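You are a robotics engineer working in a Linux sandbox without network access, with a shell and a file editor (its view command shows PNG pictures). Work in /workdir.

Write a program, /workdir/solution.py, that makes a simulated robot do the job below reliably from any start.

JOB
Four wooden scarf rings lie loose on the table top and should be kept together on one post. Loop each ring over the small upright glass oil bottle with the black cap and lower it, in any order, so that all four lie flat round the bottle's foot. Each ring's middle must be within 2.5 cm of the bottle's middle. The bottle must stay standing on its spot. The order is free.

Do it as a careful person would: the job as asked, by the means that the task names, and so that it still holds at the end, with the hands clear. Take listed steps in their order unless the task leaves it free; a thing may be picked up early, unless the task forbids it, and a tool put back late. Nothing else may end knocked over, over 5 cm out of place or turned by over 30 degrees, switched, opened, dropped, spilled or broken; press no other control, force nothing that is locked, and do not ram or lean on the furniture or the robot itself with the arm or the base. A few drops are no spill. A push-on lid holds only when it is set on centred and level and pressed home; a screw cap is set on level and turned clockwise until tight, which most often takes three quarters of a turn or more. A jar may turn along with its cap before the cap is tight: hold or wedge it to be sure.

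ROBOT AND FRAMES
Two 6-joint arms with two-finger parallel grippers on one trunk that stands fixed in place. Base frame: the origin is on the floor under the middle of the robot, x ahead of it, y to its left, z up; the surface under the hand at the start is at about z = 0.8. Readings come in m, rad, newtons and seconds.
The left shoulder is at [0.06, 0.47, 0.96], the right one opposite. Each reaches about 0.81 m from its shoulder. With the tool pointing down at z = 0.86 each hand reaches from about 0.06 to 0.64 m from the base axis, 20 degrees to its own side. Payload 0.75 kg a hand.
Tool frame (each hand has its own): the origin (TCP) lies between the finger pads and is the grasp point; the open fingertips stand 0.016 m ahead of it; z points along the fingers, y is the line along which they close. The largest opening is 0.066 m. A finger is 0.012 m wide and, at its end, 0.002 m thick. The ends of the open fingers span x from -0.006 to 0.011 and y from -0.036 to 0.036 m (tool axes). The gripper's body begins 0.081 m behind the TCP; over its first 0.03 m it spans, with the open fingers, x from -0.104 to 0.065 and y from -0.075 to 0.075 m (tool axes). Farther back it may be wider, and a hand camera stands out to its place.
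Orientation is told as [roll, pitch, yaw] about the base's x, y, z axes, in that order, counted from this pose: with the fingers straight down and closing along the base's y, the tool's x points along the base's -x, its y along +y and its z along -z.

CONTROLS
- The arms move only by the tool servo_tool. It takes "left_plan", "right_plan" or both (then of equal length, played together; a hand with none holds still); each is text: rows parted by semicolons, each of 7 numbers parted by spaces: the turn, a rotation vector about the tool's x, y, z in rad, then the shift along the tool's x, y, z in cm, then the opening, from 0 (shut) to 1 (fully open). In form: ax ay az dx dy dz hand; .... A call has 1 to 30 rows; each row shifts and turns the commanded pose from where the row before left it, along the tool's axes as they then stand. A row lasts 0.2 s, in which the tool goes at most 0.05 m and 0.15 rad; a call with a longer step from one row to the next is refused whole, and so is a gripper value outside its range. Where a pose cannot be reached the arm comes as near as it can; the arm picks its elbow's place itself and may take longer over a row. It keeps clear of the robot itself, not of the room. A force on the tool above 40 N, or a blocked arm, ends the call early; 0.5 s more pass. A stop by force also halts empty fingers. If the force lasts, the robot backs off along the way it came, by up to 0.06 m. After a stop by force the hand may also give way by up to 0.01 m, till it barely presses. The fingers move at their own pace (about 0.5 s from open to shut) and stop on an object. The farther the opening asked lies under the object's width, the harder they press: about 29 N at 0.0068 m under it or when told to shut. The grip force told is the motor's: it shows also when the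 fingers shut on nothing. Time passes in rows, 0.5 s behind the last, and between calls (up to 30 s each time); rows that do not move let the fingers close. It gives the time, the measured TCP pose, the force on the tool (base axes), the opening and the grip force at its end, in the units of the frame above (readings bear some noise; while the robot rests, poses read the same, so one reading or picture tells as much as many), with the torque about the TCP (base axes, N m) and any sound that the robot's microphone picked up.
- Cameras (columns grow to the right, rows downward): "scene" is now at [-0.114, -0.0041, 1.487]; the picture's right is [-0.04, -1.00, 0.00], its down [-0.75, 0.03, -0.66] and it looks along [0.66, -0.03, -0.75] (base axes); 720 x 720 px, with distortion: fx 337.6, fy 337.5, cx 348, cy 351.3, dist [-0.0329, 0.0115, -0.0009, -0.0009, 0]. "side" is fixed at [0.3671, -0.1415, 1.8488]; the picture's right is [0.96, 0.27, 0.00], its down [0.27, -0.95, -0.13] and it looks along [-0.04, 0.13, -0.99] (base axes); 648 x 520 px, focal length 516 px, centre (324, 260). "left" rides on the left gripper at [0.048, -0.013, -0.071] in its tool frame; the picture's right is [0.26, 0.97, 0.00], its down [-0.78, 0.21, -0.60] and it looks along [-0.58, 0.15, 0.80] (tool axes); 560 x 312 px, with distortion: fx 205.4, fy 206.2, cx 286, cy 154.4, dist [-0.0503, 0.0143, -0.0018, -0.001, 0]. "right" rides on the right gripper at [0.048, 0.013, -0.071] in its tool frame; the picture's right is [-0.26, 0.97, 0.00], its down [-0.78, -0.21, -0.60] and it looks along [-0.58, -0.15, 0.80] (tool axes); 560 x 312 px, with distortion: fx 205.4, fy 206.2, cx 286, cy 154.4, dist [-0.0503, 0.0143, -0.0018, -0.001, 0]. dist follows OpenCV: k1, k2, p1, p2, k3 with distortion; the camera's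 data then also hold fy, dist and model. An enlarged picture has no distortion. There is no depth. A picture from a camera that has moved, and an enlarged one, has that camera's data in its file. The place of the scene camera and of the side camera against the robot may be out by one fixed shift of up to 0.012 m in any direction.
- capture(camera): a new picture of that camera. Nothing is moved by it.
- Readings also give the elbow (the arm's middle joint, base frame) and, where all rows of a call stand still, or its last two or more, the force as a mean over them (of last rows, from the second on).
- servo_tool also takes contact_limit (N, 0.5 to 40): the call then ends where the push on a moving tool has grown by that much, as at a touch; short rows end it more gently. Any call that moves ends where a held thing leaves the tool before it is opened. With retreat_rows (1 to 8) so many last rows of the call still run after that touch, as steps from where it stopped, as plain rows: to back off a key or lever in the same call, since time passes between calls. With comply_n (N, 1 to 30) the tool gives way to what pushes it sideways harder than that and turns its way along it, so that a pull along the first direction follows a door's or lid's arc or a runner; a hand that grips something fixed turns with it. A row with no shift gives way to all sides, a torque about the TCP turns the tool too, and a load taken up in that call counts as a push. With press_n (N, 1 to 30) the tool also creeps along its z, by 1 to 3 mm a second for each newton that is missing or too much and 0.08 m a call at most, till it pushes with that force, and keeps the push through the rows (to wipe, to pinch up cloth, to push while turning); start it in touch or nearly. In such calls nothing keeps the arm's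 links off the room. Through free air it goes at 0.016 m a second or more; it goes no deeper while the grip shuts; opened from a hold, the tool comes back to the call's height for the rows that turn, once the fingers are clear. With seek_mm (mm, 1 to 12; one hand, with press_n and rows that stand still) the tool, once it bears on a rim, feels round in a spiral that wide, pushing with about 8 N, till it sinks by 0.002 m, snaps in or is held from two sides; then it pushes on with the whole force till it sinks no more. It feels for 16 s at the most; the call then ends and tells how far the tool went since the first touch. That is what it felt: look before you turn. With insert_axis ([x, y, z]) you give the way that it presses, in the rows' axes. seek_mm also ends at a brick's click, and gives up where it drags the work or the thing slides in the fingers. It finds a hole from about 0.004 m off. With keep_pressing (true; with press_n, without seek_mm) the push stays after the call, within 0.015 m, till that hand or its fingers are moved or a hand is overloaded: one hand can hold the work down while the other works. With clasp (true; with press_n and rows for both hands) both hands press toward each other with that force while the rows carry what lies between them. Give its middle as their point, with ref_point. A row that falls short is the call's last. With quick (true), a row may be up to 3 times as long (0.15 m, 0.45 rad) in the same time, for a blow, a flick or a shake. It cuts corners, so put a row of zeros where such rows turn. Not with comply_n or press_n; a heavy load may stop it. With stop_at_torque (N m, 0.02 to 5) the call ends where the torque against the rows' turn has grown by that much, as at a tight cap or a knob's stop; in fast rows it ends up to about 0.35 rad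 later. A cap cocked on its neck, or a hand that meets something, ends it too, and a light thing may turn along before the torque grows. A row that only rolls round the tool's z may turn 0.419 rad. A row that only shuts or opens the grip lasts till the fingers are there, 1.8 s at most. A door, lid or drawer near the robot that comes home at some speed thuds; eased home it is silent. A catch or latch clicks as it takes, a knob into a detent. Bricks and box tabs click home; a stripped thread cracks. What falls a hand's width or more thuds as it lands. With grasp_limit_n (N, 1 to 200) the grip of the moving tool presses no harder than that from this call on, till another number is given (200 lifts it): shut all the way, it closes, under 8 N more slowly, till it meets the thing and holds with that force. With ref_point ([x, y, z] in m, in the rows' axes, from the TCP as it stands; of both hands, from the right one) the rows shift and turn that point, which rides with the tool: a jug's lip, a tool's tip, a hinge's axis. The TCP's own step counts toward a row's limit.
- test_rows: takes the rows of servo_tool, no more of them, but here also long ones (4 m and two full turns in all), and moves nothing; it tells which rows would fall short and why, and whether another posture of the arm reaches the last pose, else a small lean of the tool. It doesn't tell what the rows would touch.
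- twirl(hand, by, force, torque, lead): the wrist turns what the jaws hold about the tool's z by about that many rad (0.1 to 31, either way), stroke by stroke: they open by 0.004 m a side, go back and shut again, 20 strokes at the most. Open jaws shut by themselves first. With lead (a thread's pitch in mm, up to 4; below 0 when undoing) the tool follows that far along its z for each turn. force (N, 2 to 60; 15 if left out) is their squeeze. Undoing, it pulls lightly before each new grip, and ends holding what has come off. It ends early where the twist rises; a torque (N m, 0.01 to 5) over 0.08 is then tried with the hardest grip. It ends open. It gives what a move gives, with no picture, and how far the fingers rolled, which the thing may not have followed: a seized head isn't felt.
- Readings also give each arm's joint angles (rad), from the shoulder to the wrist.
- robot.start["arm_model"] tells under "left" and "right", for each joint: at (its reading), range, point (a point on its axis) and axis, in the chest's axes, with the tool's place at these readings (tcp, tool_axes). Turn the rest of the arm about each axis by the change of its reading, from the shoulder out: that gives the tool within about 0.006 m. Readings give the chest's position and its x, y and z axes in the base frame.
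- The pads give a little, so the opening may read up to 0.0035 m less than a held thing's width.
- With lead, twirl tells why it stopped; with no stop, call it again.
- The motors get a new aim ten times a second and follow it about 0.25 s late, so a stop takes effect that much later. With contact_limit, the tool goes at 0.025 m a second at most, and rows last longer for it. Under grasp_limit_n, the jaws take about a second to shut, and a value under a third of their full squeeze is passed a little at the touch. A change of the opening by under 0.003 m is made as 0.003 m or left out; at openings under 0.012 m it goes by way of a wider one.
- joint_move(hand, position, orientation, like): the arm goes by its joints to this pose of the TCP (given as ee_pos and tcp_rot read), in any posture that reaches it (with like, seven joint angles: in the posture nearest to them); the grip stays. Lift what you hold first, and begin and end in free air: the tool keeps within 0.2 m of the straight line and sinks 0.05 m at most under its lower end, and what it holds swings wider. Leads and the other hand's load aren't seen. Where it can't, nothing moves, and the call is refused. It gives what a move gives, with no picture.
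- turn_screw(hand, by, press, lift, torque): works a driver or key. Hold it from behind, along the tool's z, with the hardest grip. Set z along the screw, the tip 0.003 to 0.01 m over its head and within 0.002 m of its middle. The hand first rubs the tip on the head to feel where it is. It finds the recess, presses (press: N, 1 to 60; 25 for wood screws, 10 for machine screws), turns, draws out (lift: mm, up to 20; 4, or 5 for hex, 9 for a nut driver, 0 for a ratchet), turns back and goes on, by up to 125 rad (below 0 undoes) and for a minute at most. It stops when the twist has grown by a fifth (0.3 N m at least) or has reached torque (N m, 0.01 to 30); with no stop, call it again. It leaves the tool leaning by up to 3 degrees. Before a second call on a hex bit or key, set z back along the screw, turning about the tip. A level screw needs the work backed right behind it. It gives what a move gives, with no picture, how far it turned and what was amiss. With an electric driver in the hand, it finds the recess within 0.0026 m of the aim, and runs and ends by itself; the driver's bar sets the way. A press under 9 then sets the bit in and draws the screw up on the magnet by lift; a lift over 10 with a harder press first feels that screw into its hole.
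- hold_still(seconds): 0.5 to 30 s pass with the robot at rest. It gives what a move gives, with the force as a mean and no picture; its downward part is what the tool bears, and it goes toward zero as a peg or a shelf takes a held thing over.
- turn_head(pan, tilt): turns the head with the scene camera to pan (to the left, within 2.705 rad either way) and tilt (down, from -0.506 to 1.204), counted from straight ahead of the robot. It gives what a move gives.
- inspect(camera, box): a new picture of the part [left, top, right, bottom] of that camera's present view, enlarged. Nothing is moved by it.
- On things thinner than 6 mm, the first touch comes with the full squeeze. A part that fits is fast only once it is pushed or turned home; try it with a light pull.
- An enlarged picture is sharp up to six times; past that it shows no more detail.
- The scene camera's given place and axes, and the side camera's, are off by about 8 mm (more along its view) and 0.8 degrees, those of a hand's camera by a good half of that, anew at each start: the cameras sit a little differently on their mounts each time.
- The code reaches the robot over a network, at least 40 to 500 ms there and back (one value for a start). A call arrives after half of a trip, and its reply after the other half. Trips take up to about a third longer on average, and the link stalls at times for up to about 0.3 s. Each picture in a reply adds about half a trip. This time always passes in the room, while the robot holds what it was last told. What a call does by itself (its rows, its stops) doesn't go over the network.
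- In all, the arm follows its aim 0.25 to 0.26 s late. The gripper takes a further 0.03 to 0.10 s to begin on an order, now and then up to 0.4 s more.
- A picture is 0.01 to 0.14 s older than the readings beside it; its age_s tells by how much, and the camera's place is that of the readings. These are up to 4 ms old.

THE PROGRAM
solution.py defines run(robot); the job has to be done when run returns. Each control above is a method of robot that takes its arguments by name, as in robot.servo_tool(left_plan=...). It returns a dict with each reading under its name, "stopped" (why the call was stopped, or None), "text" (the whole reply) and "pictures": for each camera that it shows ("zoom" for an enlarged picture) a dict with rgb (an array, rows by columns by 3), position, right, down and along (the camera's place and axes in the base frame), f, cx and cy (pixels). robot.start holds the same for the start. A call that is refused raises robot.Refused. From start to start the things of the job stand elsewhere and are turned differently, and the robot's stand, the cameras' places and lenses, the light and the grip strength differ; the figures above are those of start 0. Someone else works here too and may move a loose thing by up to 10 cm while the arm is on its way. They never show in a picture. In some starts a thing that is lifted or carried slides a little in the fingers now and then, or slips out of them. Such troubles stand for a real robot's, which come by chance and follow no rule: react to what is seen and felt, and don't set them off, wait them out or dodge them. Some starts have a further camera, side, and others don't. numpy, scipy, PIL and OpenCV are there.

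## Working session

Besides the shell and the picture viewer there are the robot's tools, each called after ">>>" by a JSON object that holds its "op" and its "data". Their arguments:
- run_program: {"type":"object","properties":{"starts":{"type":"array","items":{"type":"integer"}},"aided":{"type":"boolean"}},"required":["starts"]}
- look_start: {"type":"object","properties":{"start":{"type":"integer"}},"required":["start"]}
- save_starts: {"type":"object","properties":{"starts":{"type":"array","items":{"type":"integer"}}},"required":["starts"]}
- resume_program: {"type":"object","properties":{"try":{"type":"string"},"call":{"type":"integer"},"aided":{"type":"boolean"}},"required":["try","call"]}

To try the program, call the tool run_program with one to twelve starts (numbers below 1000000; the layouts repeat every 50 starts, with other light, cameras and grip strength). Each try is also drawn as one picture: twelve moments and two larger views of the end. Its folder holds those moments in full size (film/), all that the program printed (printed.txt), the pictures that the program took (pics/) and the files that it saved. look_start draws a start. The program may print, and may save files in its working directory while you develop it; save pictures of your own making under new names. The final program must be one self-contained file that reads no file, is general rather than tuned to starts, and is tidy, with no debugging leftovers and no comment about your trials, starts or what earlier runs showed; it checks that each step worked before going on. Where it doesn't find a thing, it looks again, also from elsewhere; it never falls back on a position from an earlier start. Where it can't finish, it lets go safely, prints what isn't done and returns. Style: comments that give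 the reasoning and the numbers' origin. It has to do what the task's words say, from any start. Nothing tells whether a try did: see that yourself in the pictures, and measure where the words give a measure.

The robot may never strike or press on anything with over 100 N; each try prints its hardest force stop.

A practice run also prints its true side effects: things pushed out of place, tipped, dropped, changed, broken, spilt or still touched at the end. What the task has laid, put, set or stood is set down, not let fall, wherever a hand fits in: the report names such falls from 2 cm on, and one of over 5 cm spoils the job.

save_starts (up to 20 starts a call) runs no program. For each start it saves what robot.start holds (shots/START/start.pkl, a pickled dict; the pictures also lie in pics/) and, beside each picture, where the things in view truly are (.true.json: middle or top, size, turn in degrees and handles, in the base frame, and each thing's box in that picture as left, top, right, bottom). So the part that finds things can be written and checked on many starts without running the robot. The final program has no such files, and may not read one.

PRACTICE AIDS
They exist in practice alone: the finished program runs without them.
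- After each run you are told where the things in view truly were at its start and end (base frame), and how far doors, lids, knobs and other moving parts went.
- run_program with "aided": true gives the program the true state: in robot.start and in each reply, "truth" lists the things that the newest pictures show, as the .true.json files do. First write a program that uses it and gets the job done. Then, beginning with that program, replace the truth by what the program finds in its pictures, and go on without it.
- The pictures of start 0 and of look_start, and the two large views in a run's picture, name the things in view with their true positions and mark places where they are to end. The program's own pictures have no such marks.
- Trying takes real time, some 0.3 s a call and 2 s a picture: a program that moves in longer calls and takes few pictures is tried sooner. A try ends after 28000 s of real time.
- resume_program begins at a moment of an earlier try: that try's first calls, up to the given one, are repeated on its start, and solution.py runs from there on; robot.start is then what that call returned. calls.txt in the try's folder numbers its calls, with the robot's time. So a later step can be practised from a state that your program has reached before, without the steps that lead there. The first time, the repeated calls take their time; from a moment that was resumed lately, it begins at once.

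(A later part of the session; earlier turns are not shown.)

```bash
cd /workdir; sed -n 1,420p dev/main.py
```

```text
"""Loop four wooden scarf rings over a small glass bottle and lay them flat round its foot.

A ring's hole is only 7 mm a side wider than the bottle, the bottle tips at a light touch, and the
hands truly lie some millimetres and degrees from where they are read. So the head camera only says
roughly where things are. All fine work is steered by the hand's own camera, which shows the fingers,
the ring and the bottle in one picture, so that the errors of the arm's readings drop out.

Each round looks at the table afresh, pinches one loose ring by its wall, carries it over the cap,
lowers it in steps (each one only once ring and bottle are seen in line), lets go on the stack and
looks at the result. A step that fails its check ends the round, and the next one starts from what
is seen then.

Units are metres and radians. "Axes" are 3 x 3 matrices whose columns are a thing's x, y and z.
"""
import cv2
import numpy as np
from scipy.spatial.transform import Rotation

# From the description of the job and the robot.
RINGS = 4
TOLERANCE = 0.025                       # a ring's middle from the bottle's
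TABLE_Z = 0.8
FULL_OPENING = 0.066
TOOL_DOWN = np.diag([-1.0, 1.0, -1.0])  # the tool's axes at roll = pitch = yaw = 0

# Sizes measured on enlarged pictures. A ring is a round tube bent into a twelve-cornered loop.
RING_R, TUBE_R = 0.0278, 0.0035           # from the ring's middle to a corner of the tube's centre line
RING_FLAT = RING_R * np.cos(np.pi / 12)   # and to the middle of a straight piece
BOTTLE_R, BOTTLE_H = 0.0164, 0.083        # the height is rounded up, as it serves for clearance
LABEL_Z = (0.0042, 0.0375)
CAP_R, CAP_Z, CAP_ROUNDING = 0.0116, (0.0631, 0.0805), 0.0023
TIP = np.array([0.0045, 0.0, 0.0155])     # the point between the fingers' ends, in the tool frame

CARRY_Z = TABLE_Z + BOTTLE_H + 0.035      # hands and rings travel this high: over the cap, even if they sag

UP = np.array([0.0, 0.0, 1.0])
STILL = np.zeros(6)                       # a row that neither turns nor shifts


class Setback(Exception):
    """A step did not pass its check."""


# ------------------------------------------------------------------ geometry

def unit(v):
    return v / np.maximum(np.linalg.norm(v, axis=-1, keepdims=True), 1e-12)


def turn(vector):
    return Rotation.from_rotvec(vector).as_matrix()


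def turn_vector(matrix):
    return Rotation.from_matrix(matrix).as_rotvec()


def level(v):
    return np.asarray(v) * [1.0, 1.0, 0.0]


def at_height(point, z):
    return level(point) + z * UP


def gap(a, b):
    """The distance as seen from above."""
    return np.linalg.norm(level(a - b))


def heading(angle):
    return np.array([np.cos(angle), np.sin(angle), 0.0])


def circle(count):
    return np.array([heading(2 * np.pi * k / count) for k in range(count)])


def tilt(axes):
    return np.arccos(min(abs(axes[2, 2]), 1.0))


# A ring in its own frame: its corners, four points on each straight piece with that piece's
# direction, and the directions from its middle to the straight pieces.
RING_CORNERS = RING_R * circle(12)
RING_SIDES = np.roll(RING_CORNERS, -1, axis=0) - RING_CORNERS
RING_POINTS = np.concatenate([RING_CORNERS + part * RING_SIDES for part in (0.14, 0.38, 0.62, 0.86)])
RING_TANGENTS = np.tile(unit(RING_SIDES), (4, 1))
RING_FLATS = unit(RING_CORNERS + 0.5 * RING_SIDES)


# ------------------------------------------------------------------ pictures

class View:
    """A picture with its camera. What is hidden or outside of it reads as NaN."""

    def __init__(self, picture, eye=None, axes=None):
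        self.rgb = picture["rgb"].astype(np.float32)
        self.eye = np.array(picture["position"], float) if eye is None else eye
        self.axes = np.c_[picture["right"], picture["down"], picture["along"]] if axes is None else axes
        self.focal = np.array([picture["f"], picture.get("fy", picture["f"])])
        # The camera's data count from a pixel's corner, OpenCV counts from its middle.
        self.centre = np.array([picture["cx"], picture["cy"]]) - 0.5
        self.dist = np.array(picture.get("dist", np.zeros(5)))
        self.hidden = np.zeros(self.rgb.shape[:2], np.uint8)

    def project(self, points):
        local = (np.asarray(points) - self.eye) @ self.axes
        depth = np.maximum(local[..., 2], 1e-3)
        x, y = local[..., 0] / depth, local[..., 1] / depth
        k1, k2, p1, p2, k3 = self.dist
        r2 = np.minimum(x * x + y * y, 4.0)  # the lens model means nothing far outside the picture
        gain = 1 + r2 * (k1 + r2 * (k2 + r2 * k3))
        bent = [x * gain + 2 * p1 * x * y + p2 * (r2 + 2 * x * x),
                y * gain + 2 * p2 * x * y + p1 * (r2 + 2 * y * y)]
        return np.stack(bent, -1) * self.focal + self.centre

    def sample(self, image, points):
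        pixels = self.project(points).astype(np.float32)
        return cv2.remap(image, pixels[..., 0], pixels[..., 1], cv2.INTER_LINEAR,
                         borderMode=cv2.BORDER_CONSTANT, borderValue=(np.nan,) * 4)

    def hide(self, points):
        """Blank out what a convex body with these corners covers."""
        outline = cv2.convexHull(np.clip(self.project(points), -5000, 5000).astype(np.int32))
        cv2.fillConvexPoly(self.hidden, outline, 1)

    def hide_ring(self, centre, axes):
        blob = (TUBE_R + 0.001) * circle(8) @ self.axes.T
        for corner, side in zip(centre + RING_CORNERS @ axes.T, RING_SIDES @ axes.T):
            self.hide(corner + np.r_[blob, blob + side])

    def masked(self, image):
        return np.where(self.hidden > 0, np.nan, image).astype(np.float32)

    def brightness(self):
        return self.masked(cv2.GaussianBlur(self.rgb.mean(2), (0, 0), 0.8))

    def warmth(self, around):
        """How much redder each pixel is than the table top round this point.

        Taking the table's own ratio of red to blue as zero cancels the camera's colour cast, and
        shadows too, which keep that ratio. Only the wood stands out.
        """
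        rgb = cv2.GaussianBlur(self.rgb, (0, 0), 0.8)
        spots = around + np.array([radius * circle(60) for radius in (0.04, 0.06, 0.08, 0.11)])
        red, blue = (self.sample(self.masked(rgb[..., c]), spots).ravel() for c in (0, 2))
        seen = np.isfinite(red)
        if seen.sum() < 20:
            red, blue = rgb[..., 0].ravel(), rgb[..., 2].ravel()
        else:
            red, blue = red[seen], blue[seen]
        lit = red >= 0.8 * np.median(red)
        ratio = np.median(red[lit] / (blue[lit] + 1))
        return self.masked((rgb[..., 0] - ratio * rgb[..., 2]) / (np.median(red[lit]) + 1))

    def wood(self, around):
        """Warmth with the rings' highlights filled in.

        Glare bleaches one flank of a tube, which would make it seem narrower and to one side. So
        nearly white streaks, narrower than a tube close by (15 pixels), count as the wood next to them.
        """
        warmth, rgb = self.warmth(around), cv2.GaussianBlur(self.rgb, (0, 0), 0.8)
        streaks = cv2.morphologyEx(rgb[..., 1], cv2.MORPH_TOPHAT, np.ones((13, 13))) > 20
        beside = cv2.dilate(np.nan_to_num(warmth), np.ones((9, 9)))
        return self.masked(np.where(streaks & (rgb[..., 0] > 235), beside, warmth))

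    def box_around(self, points, margin):
        """The part to enlarge: inside the picture, and 40 pixels wide and high at least."""
        height, width = self.hidden.shape
        around = margin * np.r_[self.axes.T[:2], -self.axes.T[:2]]
        pixels = self.project(np.reshape(points, (-1, 1, 3)) + around).reshape(-1, 2)
        low = np.clip(pixels.min(0), 0, [width - 40, height - 40])
        high = np.clip(pixels.max(0), low + 40, [width, height])
        return [int(v) for v in (*low, *high)]


# ------------------------------------------------------------------ fitting a known shape to edges
# There is no depth, but the things' sizes are known, so their outlines give their whole pose.

STEP = 0.00025       # edges are searched for in steps of half a pixel of a hand camera at 0.1 m
EDGE_NOISE = 0.0007  # and are taken to be right to a pixel and a half


class Fit:
    """A pose with its doubt (the covariance of shift and turn).

    seen is the share of the outline that is in view; match is the share of that which lies on an
    edge. The true thing gives a match of 0.7 to 1 in a clear view, and bare table under 0.3.
    """

    def __init__(self, origin, axes, doubt, match=0.0, seen=0.0):
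        self.origin, self.axes, self.doubt, self.match, self.seen = origin, axes, doubt, match, seen

    def good(self, match, seen):
        return self.match >= match and self.seen >= seen

    def merit(self):
        return self.match * self.seen


def doubt_of(across, height, lean, yaw):
    return np.diag(np.square([across, across, height, lean, lean, yaw]))


def rises(profile, span):
    """At each step along the profiles, the mean of span steps ahead less that of span steps behind."""
    windows = np.lib.stride_tricks.sliding_window_view(profile, span, axis=1).mean(2)
    return windows[:, span + 1:] - windows[:, :-span - 1]


def profiles(view, image, points, normals, half_steps):
    offsets = np.arange(-half_steps, half_steps + 1) * STEP
    return view.sample(image, points[:, None] + normals[:, None] * offsets[:, None])


def best_offsets(scores):
    """For each profile: where its peak is, how high (0 if it is cut off), and whether it is in view."""
    reach = scores.shape[1] // 2
    known = np.isfinite(scores)
    scores = np.where(known, scores, 0.0)
    best = scores.argmax(1)
    rows = np.arange(len(scores))
    before, after = np.maximum(best - 1, 0), np.minimum(best + 1, 2 * reach)
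    peak, left, right = scores[rows, best], scores[rows, before], scores[rows, after]
    inside = (np.abs(best - reach) < reach) & known[rows, before] & known[rows, after]
    fine = 0.5 * (right - left) / np.maximum(2 * peak - left - right, 1e-9)  # the top of a parabola
    return (best - reach + fine) * STEP, peak * inside, known[:, reach]


def fit_pose(measure, guess, reaches):
    """Draw the guess onto the edges, searching less far each time.

    measure(origin, axes, steps) gives points of the outline, their normals, the offsets to the
    edges found, a weight from 0 to 1 for each, and which are in view. The guess's doubt holds what
    the picture leaves open, and edges far from the rest count for little.
    """
    origin, axes = guess.origin, guess.axes
    stiffness = EDGE_NOISE ** 2 * np.linalg.inv(guess.doubt)
    for reach in reaches:
        points, normals, offsets, weights, in_view = measure(origin, axes, round(reach / STEP))
        design = np.c_[normals, np.cross(points - origin, normals)]
        drift = np.r_[origin - guess.origin, turn_vector(axes @ guess.axes.T)]
        change = np.zeros(6)
        for _ in range(6):
            misses = offsets - design @ change
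            trust = weights / (1 + (4 * misses / reach) ** 2)
            firmness = design.T @ (design * trust[:, None]) + stiffness
            change = np.linalg.solve(firmness, design.T @ (trust * offsets) - stiffness @ drift)
        origin, axes = origin + change[:3], turn(change[3:]) @ axes
    on_edge = (weights > 0.3) * np.exp(-(misses / 0.0008) ** 2)
    match = on_edge.sum() / max(in_view.sum(), 1)
    return Fit(origin, axes, EDGE_NOISE ** 2 * np.linalg.inv(firmness), match, in_view.mean())


def table_grid(centre, half_x, half_y):
    """Level points 1 mm apart; the half widths are in mm."""
    x, y = np.meshgrid(np.arange(-half_x, half_x + 1), np.arange(-half_y, half_y + 1), indexing="ij")
    return centre + 0.001 * np.dstack([x, y, 0 * x])


def peaks(scores, grid, count, apart):
    scores = np.nan_to_num(scores)
    found = []
    for _ in range(count):
        at = np.unravel_index(scores.argmax(), scores.shape)
        if scores[at] <= 0:
            break
        found.append((grid[at], scores[at]))
        scores[np.linalg.norm(grid - grid[at], axis=2) < apart] = 0
    return found


# ------------------------------------------------------------------ seeing rings

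def tube_lines(view, centre, axes):
    """Points on a ring's centre line, and the directions across its tube as the camera sees it."""
    points = centre + RING_POINTS @ axes.T
    return points, unit(np.cross(RING_TANGENTS @ axes.T, points - view.eye))


def wood_weights(strength, in_view):
    """Edges count against this ring's usual one, or against 0.1, which is more than grain gives."""
    usual = max(np.percentile(strength[in_view], 75) if in_view.any() else 0.0, 0.1)
    return np.clip(1.6 * strength / usual - 0.4, 0, 1)


def fit_ring(view, warmth, guess):
    """Fit a ring that stands out alone: warmth rises, and falls again a tube's width farther on."""
    half, span = round(TUBE_R / STEP), 7

    def measure(origin, axes, reach):
        points, across = tube_lines(view, origin, axes)
        rise = rises(profiles(view, warmth, points, across, reach + half + span), span)
        scores = np.sqrt(np.maximum(rise[:, :-2 * half], 0) * np.maximum(-rise[:, 2 * half:], 0))
        offsets, strength, in_view = best_offsets(scores)
        return points, across, offsets, wood_weights(strength, in_view), in_view

    return fit_pose(measure, guess, (0.008, 0.005, 0.003, 0.002, 0.002))


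def find_rings(view, centre, half_x, half_y, count, doubt):
    """Fits to the most ring-like spots of the table within so many mm of the centre."""
    warmth = view.wood(centre)
    grid = table_grid(centre, half_x + 40, half_y + 40)
    top_view = np.nan_to_num(view.sample(warmth, grid))
    # Seen from above, a ring is a warm circle with bare table inside and outside of it.
    off_line = np.abs(np.hypot(*np.mgrid[-40:41, -40:41]) - 1000 * RING_FLAT)
    on, beside = off_line < 4, (off_line > 6) & (off_line < 11)
    scores = cv2.filter2D(np.clip(top_view, -0.1, 0.5), -1, np.float32(on / on.sum() - beside / beside.sum()))
    rings = []
    for spot, score in peaks(scores[40:-40, 40:-40], grid[40:-40, 40:-40], count, 0.02):
        if score > 0.03:
            # Twelve corners repeat every 30 degrees, so three turns cover them all.
            guesses = [Fit(spot, turn(UP * yaw), doubt) for yaw in np.radians([0, 10, 20])]
            rings.append(max((fit_ring(view, warmth, guess) for guess in guesses), key=Fit.merit))
    return rings


def find_top_ring(view, foot):
    """Fit the uppermost ring round the bottle, by its upper edges: the lower ones merge with the stack."""
    # The bottle above its label hides the far side of the stack.
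    rim = circle(16)
    view.hide(foot + np.r_[BOTTLE_R * rim + 0.042 * UP, BOTTLE_R * rim + 0.05 * UP, CAP_R * rim + CAP_Z[1] * UP])
    warmth, span = view.wood(foot), 5

    def measure(origin, axes, reach):
        points, across = tube_lines(view, origin, axes)
        across = across * np.where(across[:, 2:] > 0, 1, -1)
        points = points + TUBE_R * across
        offsets, strength, in_view = best_offsets(-rises(profiles(view, warmth, points, across, reach + span), span))
        return points, across, offsets, wood_weights(strength, in_view), in_view

    guesses = [Fit(foot + (2 * below + 1) * TUBE_R * UP, turn(UP * yaw), doubt_of(0.004, 0.004, 0.1, 0.2))
               for below in range(RINGS) for yaw in np.radians([0, 15])]
    return max((fit_pose(measure, guess, (0.005, 0.003, 0.002, 0.0015)) for guess in guesses), key=Fit.merit)


# ------------------------------------------------------------------ seeing the bottle
# The glass shows whatever is behind it, so only the black cap and the pale label are used.

NEAR_REACHES = (0.003, 0.002, 0.0015, 0.0015)
WIDE_REACHES = (0.006, 0.004) + NEAR_REACHES
# Where the label is as bright as the table, its sides and its lower edge don't show, and the cap may
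# glare; half of the outline is left even then. A fit to the wrong place matches less.
BOTTLE_MATCH = 0.5


def bottle_outline(eye, foot, axes):
    """Points on the edges of cap and label, their outward normals, and how brightness changes there.

    That is 1 where it rises outward, -1 where it falls and 0 where it may do either.
    """
    local_eye = (eye - foot) @ axes
    facing, distance = np.arctan2(local_eye[1], local_eye[0]), np.hypot(*local_eye[:2])
    # The angles from the front at which the line of sight grazes each cylinder.
    cap_rim, label_rim = (np.arccos(min(radius / max(distance, 1e-6), 0.9)) for radius in (CAP_R, BOTTLE_R))
    edges = []

    def sides(radius, rim, heights, sign):
        for out in (heading(facing + rim), heading(facing - rim)):
            edges.extend((radius * out + height * UP, UP, out, sign, 0.0) for height in heights)

    def arc(radius, height, angles, out, sign, rounding=0.0):
        for angle in facing + angles:
            edges.append((radius * heading(angle) + height * UP, heading(angle + np.pi / 2), out, sign, rounding))

    far_side = np.linspace(cap_rim, 2 * np.pi - cap_rim, 18)
    arc(CAP_R - CAP_ROUNDING, CAP_Z[1] - CAP_ROUNDING, far_side, UP, 1, CAP_ROUNDING)
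    sides(CAP_R, cap_rim, np.linspace(CAP_Z[0] + 0.002, CAP_Z[1] - 0.004, 6), 1)
    arc(CAP_R, CAP_Z[0], np.linspace(-0.9, 0.9, 10) * cap_rim, -UP, 1)
    arc(BOTTLE_R, LABEL_Z[1], np.linspace(-0.85, 0.85, 14) * label_rim, UP, -1)
    sides(BOTTLE_R, label_rim, np.linspace(LABEL_Z[0] + 0.004, LABEL_Z[1] - 0.004, 6), 0)
    arc(BOTTLE_R, LABEL_Z[0], np.linspace(-0.9, 0.9, 8) * label_rim, -UP, -1)
    points, tangents, outward, signs, roundings = (np.array(column) for column in zip(*edges))
    normals = unit(np.cross(tangents, points - local_eye))
    normals *= np.sign((normals * (outward + 0.1 * unit(level(points)))).sum(1))[:, None]
    return foot + (points + normals * roundings[:, None]) @ axes.T, normals @ axes.T, signs


def bottle_image(view, around):
    """Brightness with the rings blanked out, lest their edges be taken for the label's."""
    rings = np.nan_to_num(view.warmth(around)) > 0.25
    rings = cv2.dilate(cv2.morphologyEx(rings.astype(np.uint8), cv2.MORPH_OPEN, np.ones((3, 3))), np.ones((5, 5)))
    return np.where(rings > 0, np.nan, view.brightness()).astype(np.float32)


def fit_bottle(view, image, guess, reaches):
    def measure(origin, axes, reach):
        points, normals, signs = bottle_outline(view.eye, origin, axes)
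        profile = profiles(view, image, points, normals, reach + 3)
        # Contrast is taken against the local brightness, so that edges count in shadow too.
        rise = rises(profile / (np.nan_to_num(profile, nan=128).mean(1, keepdims=True) + 8), 3)
        offsets, strength, in_view = best_offsets(np.where(signs[:, None] == 0, np.abs(rise), signs[:, None] * rise))
        return points, normals, offsets, np.clip(strength / 0.2 - 0.2, 0, 1), in_view

    return fit_pose(measure, guess, reaches)


def bottle_spots(view, near, half_x, half_y):
    """The five likeliest places for the bottle's foot within so many mm.

    There the cap is darker than all round it, and the label is lighter than the glass above it.
    """
    blue = view.masked(np.log(cv2.GaussianBlur(view.rgb[..., 2], (0, 0), 0.8) + 8))
    feet = table_grid(near, half_x, half_y)[::2, ::2]
    front = unit(level(view.eye - feet))
    side = np.cross(UP, front)

    def shades(height, spots):
        return np.array([view.sample(blue, feet + height * UP + a * front + b * side) for a, b in spots])

    def mean(values):
        return np.nansum(values, 0) / np.where(np.isfinite(values).any(0), np.isfinite(values).sum(0), np.nan)

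    cap = np.fmax.reduce(shades(np.mean(CAP_Z), 0.006 * circle(4)[:, :2]))
    beside_cap = np.fmin.reduce(shades(np.mean(CAP_Z), [(0, -0.019), (0, 0.019), (-0.025, 0)]))
    round_front = [BOTTLE_R * heading(angle)[:2] for angle in (-0.9, -0.3, 0.3, 0.9)]
    # The label is read just under its upper edge, where a full stack does not cover it.
    label, glass = (mean(shades(LABEL_Z[1] + step, round_front)) for step in (-0.0065, 0.0065))
```

```bash
cd /workdir; sed -n 420,800p dev/main.py
```

```text
    label, glass = (mean(shades(LABEL_Z[1] + step, round_front)) for step in (-0.0065, 0.0065))
    scores = np.sqrt(np.maximum(beside_cap - cap, 0) * np.maximum(label - glass, 0))
    return [foot for foot, _ in peaks(scores, feet, 5, 0.008)]


def find_bottle(view, near, half, doubt):
    image = bottle_image(view, near)
    feet = [near] + bottle_spots(view, near, half, half)
    return max((fit_bottle(view, image, Fit(foot, np.eye(3), doubt), WIDE_REACHES) for foot in feet), key=Fit.merit)


# ------------------------------------------------------------------ seeing the fingers
# Their shape is as the hand cameras show it, in the tool frame.

# Cuts across a finger, a little oversize: the way back from its end, its span in x, and its span
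# in y counted outward from its pad.
FINGER_CUTS = ((0.000, (-0.0015, 0.0105), (-0.0008, 0.0012)),
               (0.042, (-0.0160, 0.0200), (0.0020, 0.0195)),
               (0.052, (-0.0200, 0.0300), (0.0020, 0.0270)),
               (0.072, (-0.0280, 0.0320), (0.0040, 0.0300)))


def finger_pieces(opening):
    """The corners of convex bodies that cover the fingers."""
    for side in (-1, 1):
        cuts = [[(x, side * (opening / 2 + y), TIP[2] - back) for x in xs for y in ys] for back, xs, ys in FINGER_CUTS]
        for lower, upper in zip(cuts, cuts[1:]):
            yield np.array(lower + upper)


def finger_outline(opening):
    """Points and directions along the last 3 cm of each finger: its back, its end and its pad."""
    points, tangents = [], []
    for side in (-1, 1):
        near = np.array([0.0097, side * opening / 2, TIP[2]])
        far = np.array([-0.0006, side * (opening / 2 - 0.0002), TIP[2]])
        back = near + 0.03 * np.array([0.204, side * 0.43, -1])
        pad = far + 0.03 * np.array([-0.33, side * 0.084, -1])
        for a, b, parts in ((back, near, np.linspace(0, 0.88, 12)), (near, far, np.linspace(0.25, 0.75, 6)),
                            (far, pad, np.linspace(0.1, 1, 12))):
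            points += list(a + parts[:, None] * (b - a))
            tangents += [side * unit(b - a)] * len(parts)
    return np.array(points), np.array(tangents)


def fit_fingers(view, opening):
    """How far the dark fingers appear shifted and turned about the camera from where they belong."""
    brightness = view.brightness() + 8
    outline, tangents = finger_outline(opening)
    outward = unit(np.cross(outline - view.eye, tangents))
    # The camera can sit farther off than a finger is wide, so all shifts are tried before the fit.
    across, along = np.linspace(-0.014, 0.014, 29), np.linspace(-0.018, 0.018, 13)
    shifts = np.stack(np.meshgrid(across, across, along), -1).reshape(-1, 3) @ view.axes.T
    outside, inside = (view.sample(np.log(brightness), outline + shifts[:, None] + step * outward)
                       for step in (0.001, -0.001))
    shift = shifts[np.clip(np.nan_to_num(outside - inside), -0.4, 0.4).mean(1).argmax()]
    image = brightness / np.median(brightness)

    def measure(origin, axes, reach):
        points = origin + (outline - view.eye) @ axes.T
        normals = unit(np.cross(points - view.eye, tangents @ axes.T))
        offsets, strength, in_view = best_offsets(rises(profiles(view, image, points, normals, reach + 3), 3))
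        return points, normals, offsets, np.clip(strength / 0.1, 0, 1), in_view

    guess = Fit(view.eye + shift, np.eye(3), doubt_of(0.02, 0.02, 0.02, 0.02))
    return fit_pose(measure, guess, (0.003, 0.002, 0.001, 0.001))


# ------------------------------------------------------------------ the robot

def rows_between(first, second):
    """Rows from one pose (place, axes) to another, each under the limits of 0.15 rad and 0.05 m."""
    spin, shift = turn_vector(first[1].T @ second[1]), (second[0] - first[0]) @ first[1]
    count = int(max(np.linalg.norm(spin) / 0.145, np.linalg.norm(shift) / 0.048)) + 1
    return [np.r_[spin, 100 * shift @ turn(spin * k / count)] / count for k in range(count)]


def dead_band(joints):
    """How far the command must lead each joint before it moves, backward and forward.

    These are the differences between commanded and reached angles: friction over stiffness. At the
    shoulder the lead for lifting grows as the arm reaches out.
    """
    backward = [-0.0022, -0.012 - 0.030 * max(0.0, np.sin(joints[1])), -0.007, 0, -0.003, 0]
    return np.array(backward), np.array([0.0022, 0.014, 0.007, 0, 0.003, 0])


class Arm:
    """One arm with its gripper and its camera."""

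    JOINTS = [0, 1, 3, 4, 5, 6]  # of the seven angles read, the third is fixed at zero

    def __init__(self, robot, name):
        self.robot, self.name = robot, name
        start = robot.start
        model = start["arm_model"][name]
        chest, chest_axes = np.array(start["chest position"]), np.array(start["chest axes"])
        self.home_joints = np.array(model["at"])[self.JOINTS]
        self.limits = np.array(model["range"])[self.JOINTS]
        self.pivots = chest + np.array(model["point"])[self.JOINTS] @ chest_axes
        self.hinges = unit(np.array(model["axis"])[self.JOINTS] @ chest_axes)
        self.home_tcp = chest + np.array(model["tcp"]) @ chest_axes
        self.home_axes = turn(turn_vector((np.array(model["tool_axes"]) @ chest_axes).T))
        self.shoulder = self.pivots[1]
        self.side = np.sign(self.shoulder[1])
        self.skew = np.eye(3)     # the turn from the hand as read to the hand as it truly stands
        self.play = np.zeros(6)   # how far the command now leads each joint
        self.asked_opening = FULL_OPENING
        self.read(start)
        self.lens = start["pictures"][name]
        self.mount = self.find_mount()

    def read(self, reply):
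        self.tcp = np.array(reply[self.name + "_ee_pos"])
        self.read_axes = Rotation.from_euler("xyz", reply[self.name + "_tcp_rot"]).as_matrix() @ TOOL_DOWN
        self.opening = reply[self.name + "_grip_width"]
        # The joints are made to agree with the pose read, as the model is only good to 6 mm.
        self.joints = self.solve(self.tcp, self.read_axes, np.array(reply[self.name + "_joint angles"])[self.JOINTS])[0]

    @property
    def axes(self):
        return self.skew @ self.read_axes

    @property
    def tip(self):
        return self.tcp + self.axes @ TIP

    def forward(self, joints):
        """The TCP, the tool's axes and the Jacobian at these joint angles."""
        rotation, shift, pivots, hinges = np.eye(3), np.zeros(3), [], []
        steps = turn(self.hinges * (joints - self.home_joints)[:, None])
        for pivot, hinge, step in zip(self.pivots, self.hinges, steps):
            pivots.append(rotation @ pivot + shift)
            hinges.append(rotation @ hinge)
            shift = shift + rotation @ (pivot - step @ pivot)
            rotation = rotation @ step
        tcp = rotation @ self.home_tcp + shift
        return tcp, rotation @ self.home_axes, np.c_[np.cross(hinges, tcp - np.array(pivots)), hinges].T

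    def solve(self, tcp, axes, joints):
        """Joint angles near the given ones for this pose, and whether they reach it."""
        for _ in range(40):
            at, turned, jacobian = self.forward(joints)
            error = np.r_[tcp - at, turn_vector(axes @ turned.T)]
            if np.abs(error).max() < 1e-5:
                return joints, True
            step = np.linalg.solve(jacobian.T @ jacobian + 1e-6 * np.eye(6), jacobian.T @ error)
            joints = np.clip(joints + step * min(1.0, 0.4 / np.abs(step).max()), *self.limits.T)
        return joints, False

    def posture(self, tip, axes):
        """Like solve, but always with the elbow up and the wrist bent down."""
        outward = unit(level(tip - self.shoulder))
        waist = np.arctan2(-self.side * outward[1], outward[0])
        inward = level(axes[:, 1]) * -self.side
        roll = np.pi / 2 + self.side * np.arctan2(np.cross(outward, inward)[2], outward @ inward)
        roll = (roll + np.pi) % (2 * np.pi) - np.pi
        return self.solve(tip - axes @ TIP, self.skew.T @ axes, np.array([waist, 0.2, 1.6, 0.0, 1.0, roll]))

    def leaning(self, inward, lean):
        """Tool axes for a ring's wall: the fingers close along inward, and their ends lean that way.

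        That takes the wide gripper body back from the ring's hole, and puts the camera at the side,
        from where it sees both the ring and what goes through it.
        """
        z = inward * np.sin(lean) - UP * np.cos(lean)
        y = -self.side * (inward * np.cos(lean) + UP * np.sin(lean))
        return np.c_[np.cross(y, z), y, z]

    def move(self, tip, axes=None, opening=None, pace=0.025, far=False):
        """Take the fingers' ends along a straight line, by pace per row; tells why it stopped, if it did.

        A joint that reverses stands still until the command has crossed its dead band, which would
        bend the path by up to a centimetre. So each command leads by that band, and crosses it first
        where it is wide. A far move ends in the usual posture, the others in the nearest one.
        """
        axes = self.axes if axes is None else axes
        if opening is not None:
            self.asked_opening = opening
        goal_tcp, goal_axes = tip - axes @ TIP, self.skew.T @ axes
        goal = self.posture(tip, axes)[0] if far else self.solve(goal_tcp, goal_axes, self.joints)[0]
        count = int(np.ceil(max(np.linalg.norm(goal_tcp - self.tcp) / pace,
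                                np.linalg.norm(turn_vector(self.read_axes.T @ goal_axes)) / 0.1,
                                np.abs(goal - self.joints).max() / 0.12, 1)))
        start = joints = self.joints
        play = self.play
        commands = [self.forward(joints + play)[:2]]
        for part in np.arange(1, count + 1) / count:
            guess = start + part * (goal - start)
            ahead = self.solve(self.tcp + part * (goal_tcp - self.tcp), self.forward(guess)[1], guess)[0]
            low, high = dead_band(ahead)
            change = (ahead - joints) * count  # under 0.0012 rad, half a mm at the hand, a joint may rest
            wanted = np.where(change > 0.0012, high, np.where(change < -0.0012, low, np.clip(play, low, high)))
            if np.abs(wanted - play).max() > 0.01:
                commands.append(self.forward(joints + wanted)[:2])
            joints, play = ahead, wanted
            commands.append(self.forward(joints + play)[:2])
        rows = [row for pair in zip(commands, commands[1:]) for row in rows_between(*pair)]
        stopped = self.send(rows + [STILL] * 2)  # the arm follows 0.25 s late
        # A joint that went along is at the edge of its band; for the others the lead is as read.
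        went_along = (self.joints - start) * play > 0.0015 * np.abs(play)
        lead = np.clip(joints + play - self.joints, *dead_band(self.joints))
        self.play = np.zeros(6) if stopped else np.where(went_along, play, lead)
        return stopped

    def send(self, rows, **options):
        lines = [" ".join(f"{v:.5f}" for v in (*row, self.asked_opening / FULL_OPENING)) for row in rows]
        for first in range(0, len(lines), 30):  # a call takes 30 rows at most
            reply = self.robot.servo_tool(**{self.name + "_plan": "; ".join(lines[first:first + 30])}, **options)
            self.read(reply)
            if reply["stopped"]:
                return reply["stopped"]
        return None

    def touch(self):
        """Creep along the fingers, some millimetres a call, until they bear on something and get no farther.

        Pressing, unlike a stop on contact, is not misled by the joints' friction.
        """
        for _ in range(8):
            before = self.tip
            if self.send([STILL] * 5, press_n=2) or (self.tip - before) @ self.axes[:, 2] < 0.001:
                return

    def grip(self, opening):
        self.asked_opening = opening
        if self.send([STILL] * 3):  # a stop by force halts the fingers half way
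            self.send([STILL] * 3)

    def holds(self):
        """Told to shut, the fingers stand about a tube's 7 mm apart, less what the pads give."""
        return self.asked_opening == 0 and 0.003 < self.opening < 0.011

    def find_mount(self):
        """The camera's place and axes in the tool frame, corrected so that the fingers appear where they are."""
        given = View(self.lens)
        eye, axes = (given.eye - self.tcp) @ self.read_axes, self.read_axes.T @ given.axes
        fit = fit_fingers(View(self.lens, eye, axes), self.opening)
        if fit.good(0.75, 0.9):
            return eye + (eye - fit.origin) @ fit.axes, fit.axes.T @ axes
        return eye, axes

    def view(self, picture):
        view = View(picture, self.tcp + self.axes @ self.mount[0], self.axes @ self.mount[1])
        for piece in finger_pieces(self.opening):
            view.hide(self.tcp + piece @ self.axes.T)
        return view

    def look(self):
        return self.view(self.robot.capture(camera=self.name)["pictures"][self.name])

    def zoom(self, points, margin):
        box = self.view(self.lens).box_around(points, margin)
        return self.view(self.robot.inspect(camera=self.name, box=box)["pictures"]["zoom"])

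    def trim(self, fit):
        """Take this thing as level: what it seems to tilt is the error of the hand's reading."""
        correction = turn(np.cross(fit.axes[:, 2], UP))
        self.skew = correction @ self.skew
        fit.origin = self.tcp + correction @ (fit.origin - self.tcp)
        fit.axes = correction @ fit.axes


class Head:
    """The scene camera. bias moves it so that it agrees with the hands about the bottle's place."""

    def __init__(self, robot):
        self.robot, self.bias, self.whole = robot, np.zeros(3), None

    def view(self, picture):
        return View(picture, np.array(picture["position"]) + self.bias)

    def look(self):
        self.whole = self.view(self.robot.capture(camera="scene")["pictures"]["scene"])
        return self.whole

    def zoom(self, points, margin):
        box = self.whole.box_around(points, margin)
        return self.view(self.robot.inspect(camera="scene", box=box)["pictures"]["zoom"])


class BottleTrack:
    """Where the bottle is in one arm's readings, with the tool axes that this arm places rings with.

    Close by, the camera looks almost along the bottle and the fingers hide much of it, so each
    picture only refines what earlier ones from the side have shown (a Kalman filter).
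    """

    def __init__(self, arm, axes, fit):
        self.arm, self.axes = arm, axes
        self.take(fit)

    def take(self, fit):
        """The bottle stands upright, so its seeming tilt is the error of the hand's reading."""
        arm = self.arm
        self.skew = arm.skew = fit.axes.T @ arm.skew
        self.foot, self.doubt, self.seen_from = arm.tcp + (fit.origin - arm.tcp) @ fit.axes, fit.doubt, arm.tcp

    def resume(self):
        """The arm's errors go with its posture: back at the bottle they are about what they were there."""
        self.arm.skew = self.skew
        self.doubt = self.doubt + doubt_of(0.002, 0.002, 0.01, 0.01)

    def update(self, view):
        # Doubt about the hand's turn becomes doubt about the place as the hand travels; on top of
        # that, the readings are allowed to drift by 0.4 mm and 1 % of the way.
        way = self.arm.tcp - self.seen_from
        carry = np.eye(6)
        carry[:3, 3:] = np.cross(np.eye(3), way)
        drift = 0.0004 + 0.01 * np.linalg.norm(way)
        guess = Fit(self.foot, np.eye(3), carry @ self.doubt @ carry.T + doubt_of(drift, drift, 0.003, 0.003))
        image = bottle_image(view, self.foot)
        fit = fit_bottle(view, image, guess, NEAR_REACHES)
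        if fit.match < 0.7:
            fit = max(fit, fit_bottle(view, image, guess, WIDE_REACHES), key=Fit.merit)
        if fit.good(BOTTLE_MATCH, 0.12):
            self.take(fit)
        return fit


class Held:
    """A ring in the fingers. It may slide there, so each picture measures it anew."""

    def __init__(self, arm, ring):
        self.arm = arm
        self.note(ring)

    def note(self, ring):
        self.offset, self.turned = (ring.origin - self.arm.tip) @ self.arm.axes, self.arm.axes.T @ ring.axes

    def pose(self):
        return self.arm.tip + self.arm.axes @ self.offset, self.arm.axes @ self.turned

    def move(self, underside, axes, **options):
        """Take the ring's middle over this point, and its lowest part to this point's height."""
        centre = underside + (TUBE_R + RING_R * np.sin(tilt(axes @ self.turned))) * UP
        return self.arm.move(centre - axes @ self.offset, axes, **options)

    def lift(self):
        self.move(at_height(self.pose()[0], CARRY_Z), self.arm.axes)

    def look(self):
        """Measure the ring, and give the picture with the ring blanked out."""
        arm = self.arm
        if not arm.holds():
            raise Setback("the ring slipped out of the fingers")
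        view = arm.look()
        centre, axes = self.pose()
        high_up = centre[2] > TABLE_Z + BOTTLE_H  # lower, the white label would pass for glare on the ring
        warmth = (view.wood if high_up else view.warmth)(at_height(centre, TABLE_Z))
        doubt = doubt_of(0.004, 0.004, 0.1, 0.1)
        fit = fit_ring(view, warmth, Fit(centre, axes, doubt))
        # Low down, a poor match comes from the stack behind the ring. High up it means that the ring
        # has swung in the grip, so look for it farther round.
        if high_up and fit.match < 0.7:
            for swing in turn(0.3 * circle(8) @ arm.axes.T):
                guess = Fit(arm.tip + swing @ (centre - arm.tip), swing @ axes, doubt)
                fit = max(fit, fit_ring(view, warmth, guess), key=Fit.merit)
            if not fit.good(0.6, 0.25):
                raise Setback("the ring is not seen in the fingers")
        if fit.good(0.6, 0.25):
            self.note(fit)
        view.hide_ring(*self.pose())
        return view


# ------------------------------------------------------------------ where the hands can go

# The hand picks with a slight lean, and leans more at the bottle, to keep fingers and gripper body
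# clear of it. The difference is the ring's tilt on the way down: at 9 to 13 degrees it takes only
# about 1 mm from the hole's width. The most lean is for a bottle that is far off.
PICK_LEAN = np.radians(15)
PLACE_LEANS = (np.radians([24, 28]), np.radians([32]))
# Open for a pick, the fingers have 5.5 mm on each side of the tube. At the bottle the inner finger
# has only the 7 mm between ring and glass, so they open just 2.5 mm a side.
PICK_OPENING, RELEASE_OPENING = 0.018, 0.012
# Boxes round the hand in the tool frame: the body as described, then three steps down the fingers.
HAND_BOXES = [((-0.104, -0.075, -0.25), (0.075, 0.075, -0.06)), ((-0.028, -0.04, -0.06), (0.032, 0.04, -0.03)),
              ((-0.016, -0.028, -0.03), (0.02, 0.028, -0.005)), ((-0.008, -0.018, -0.005), (0.015, 0.018, TIP[2]))]
```

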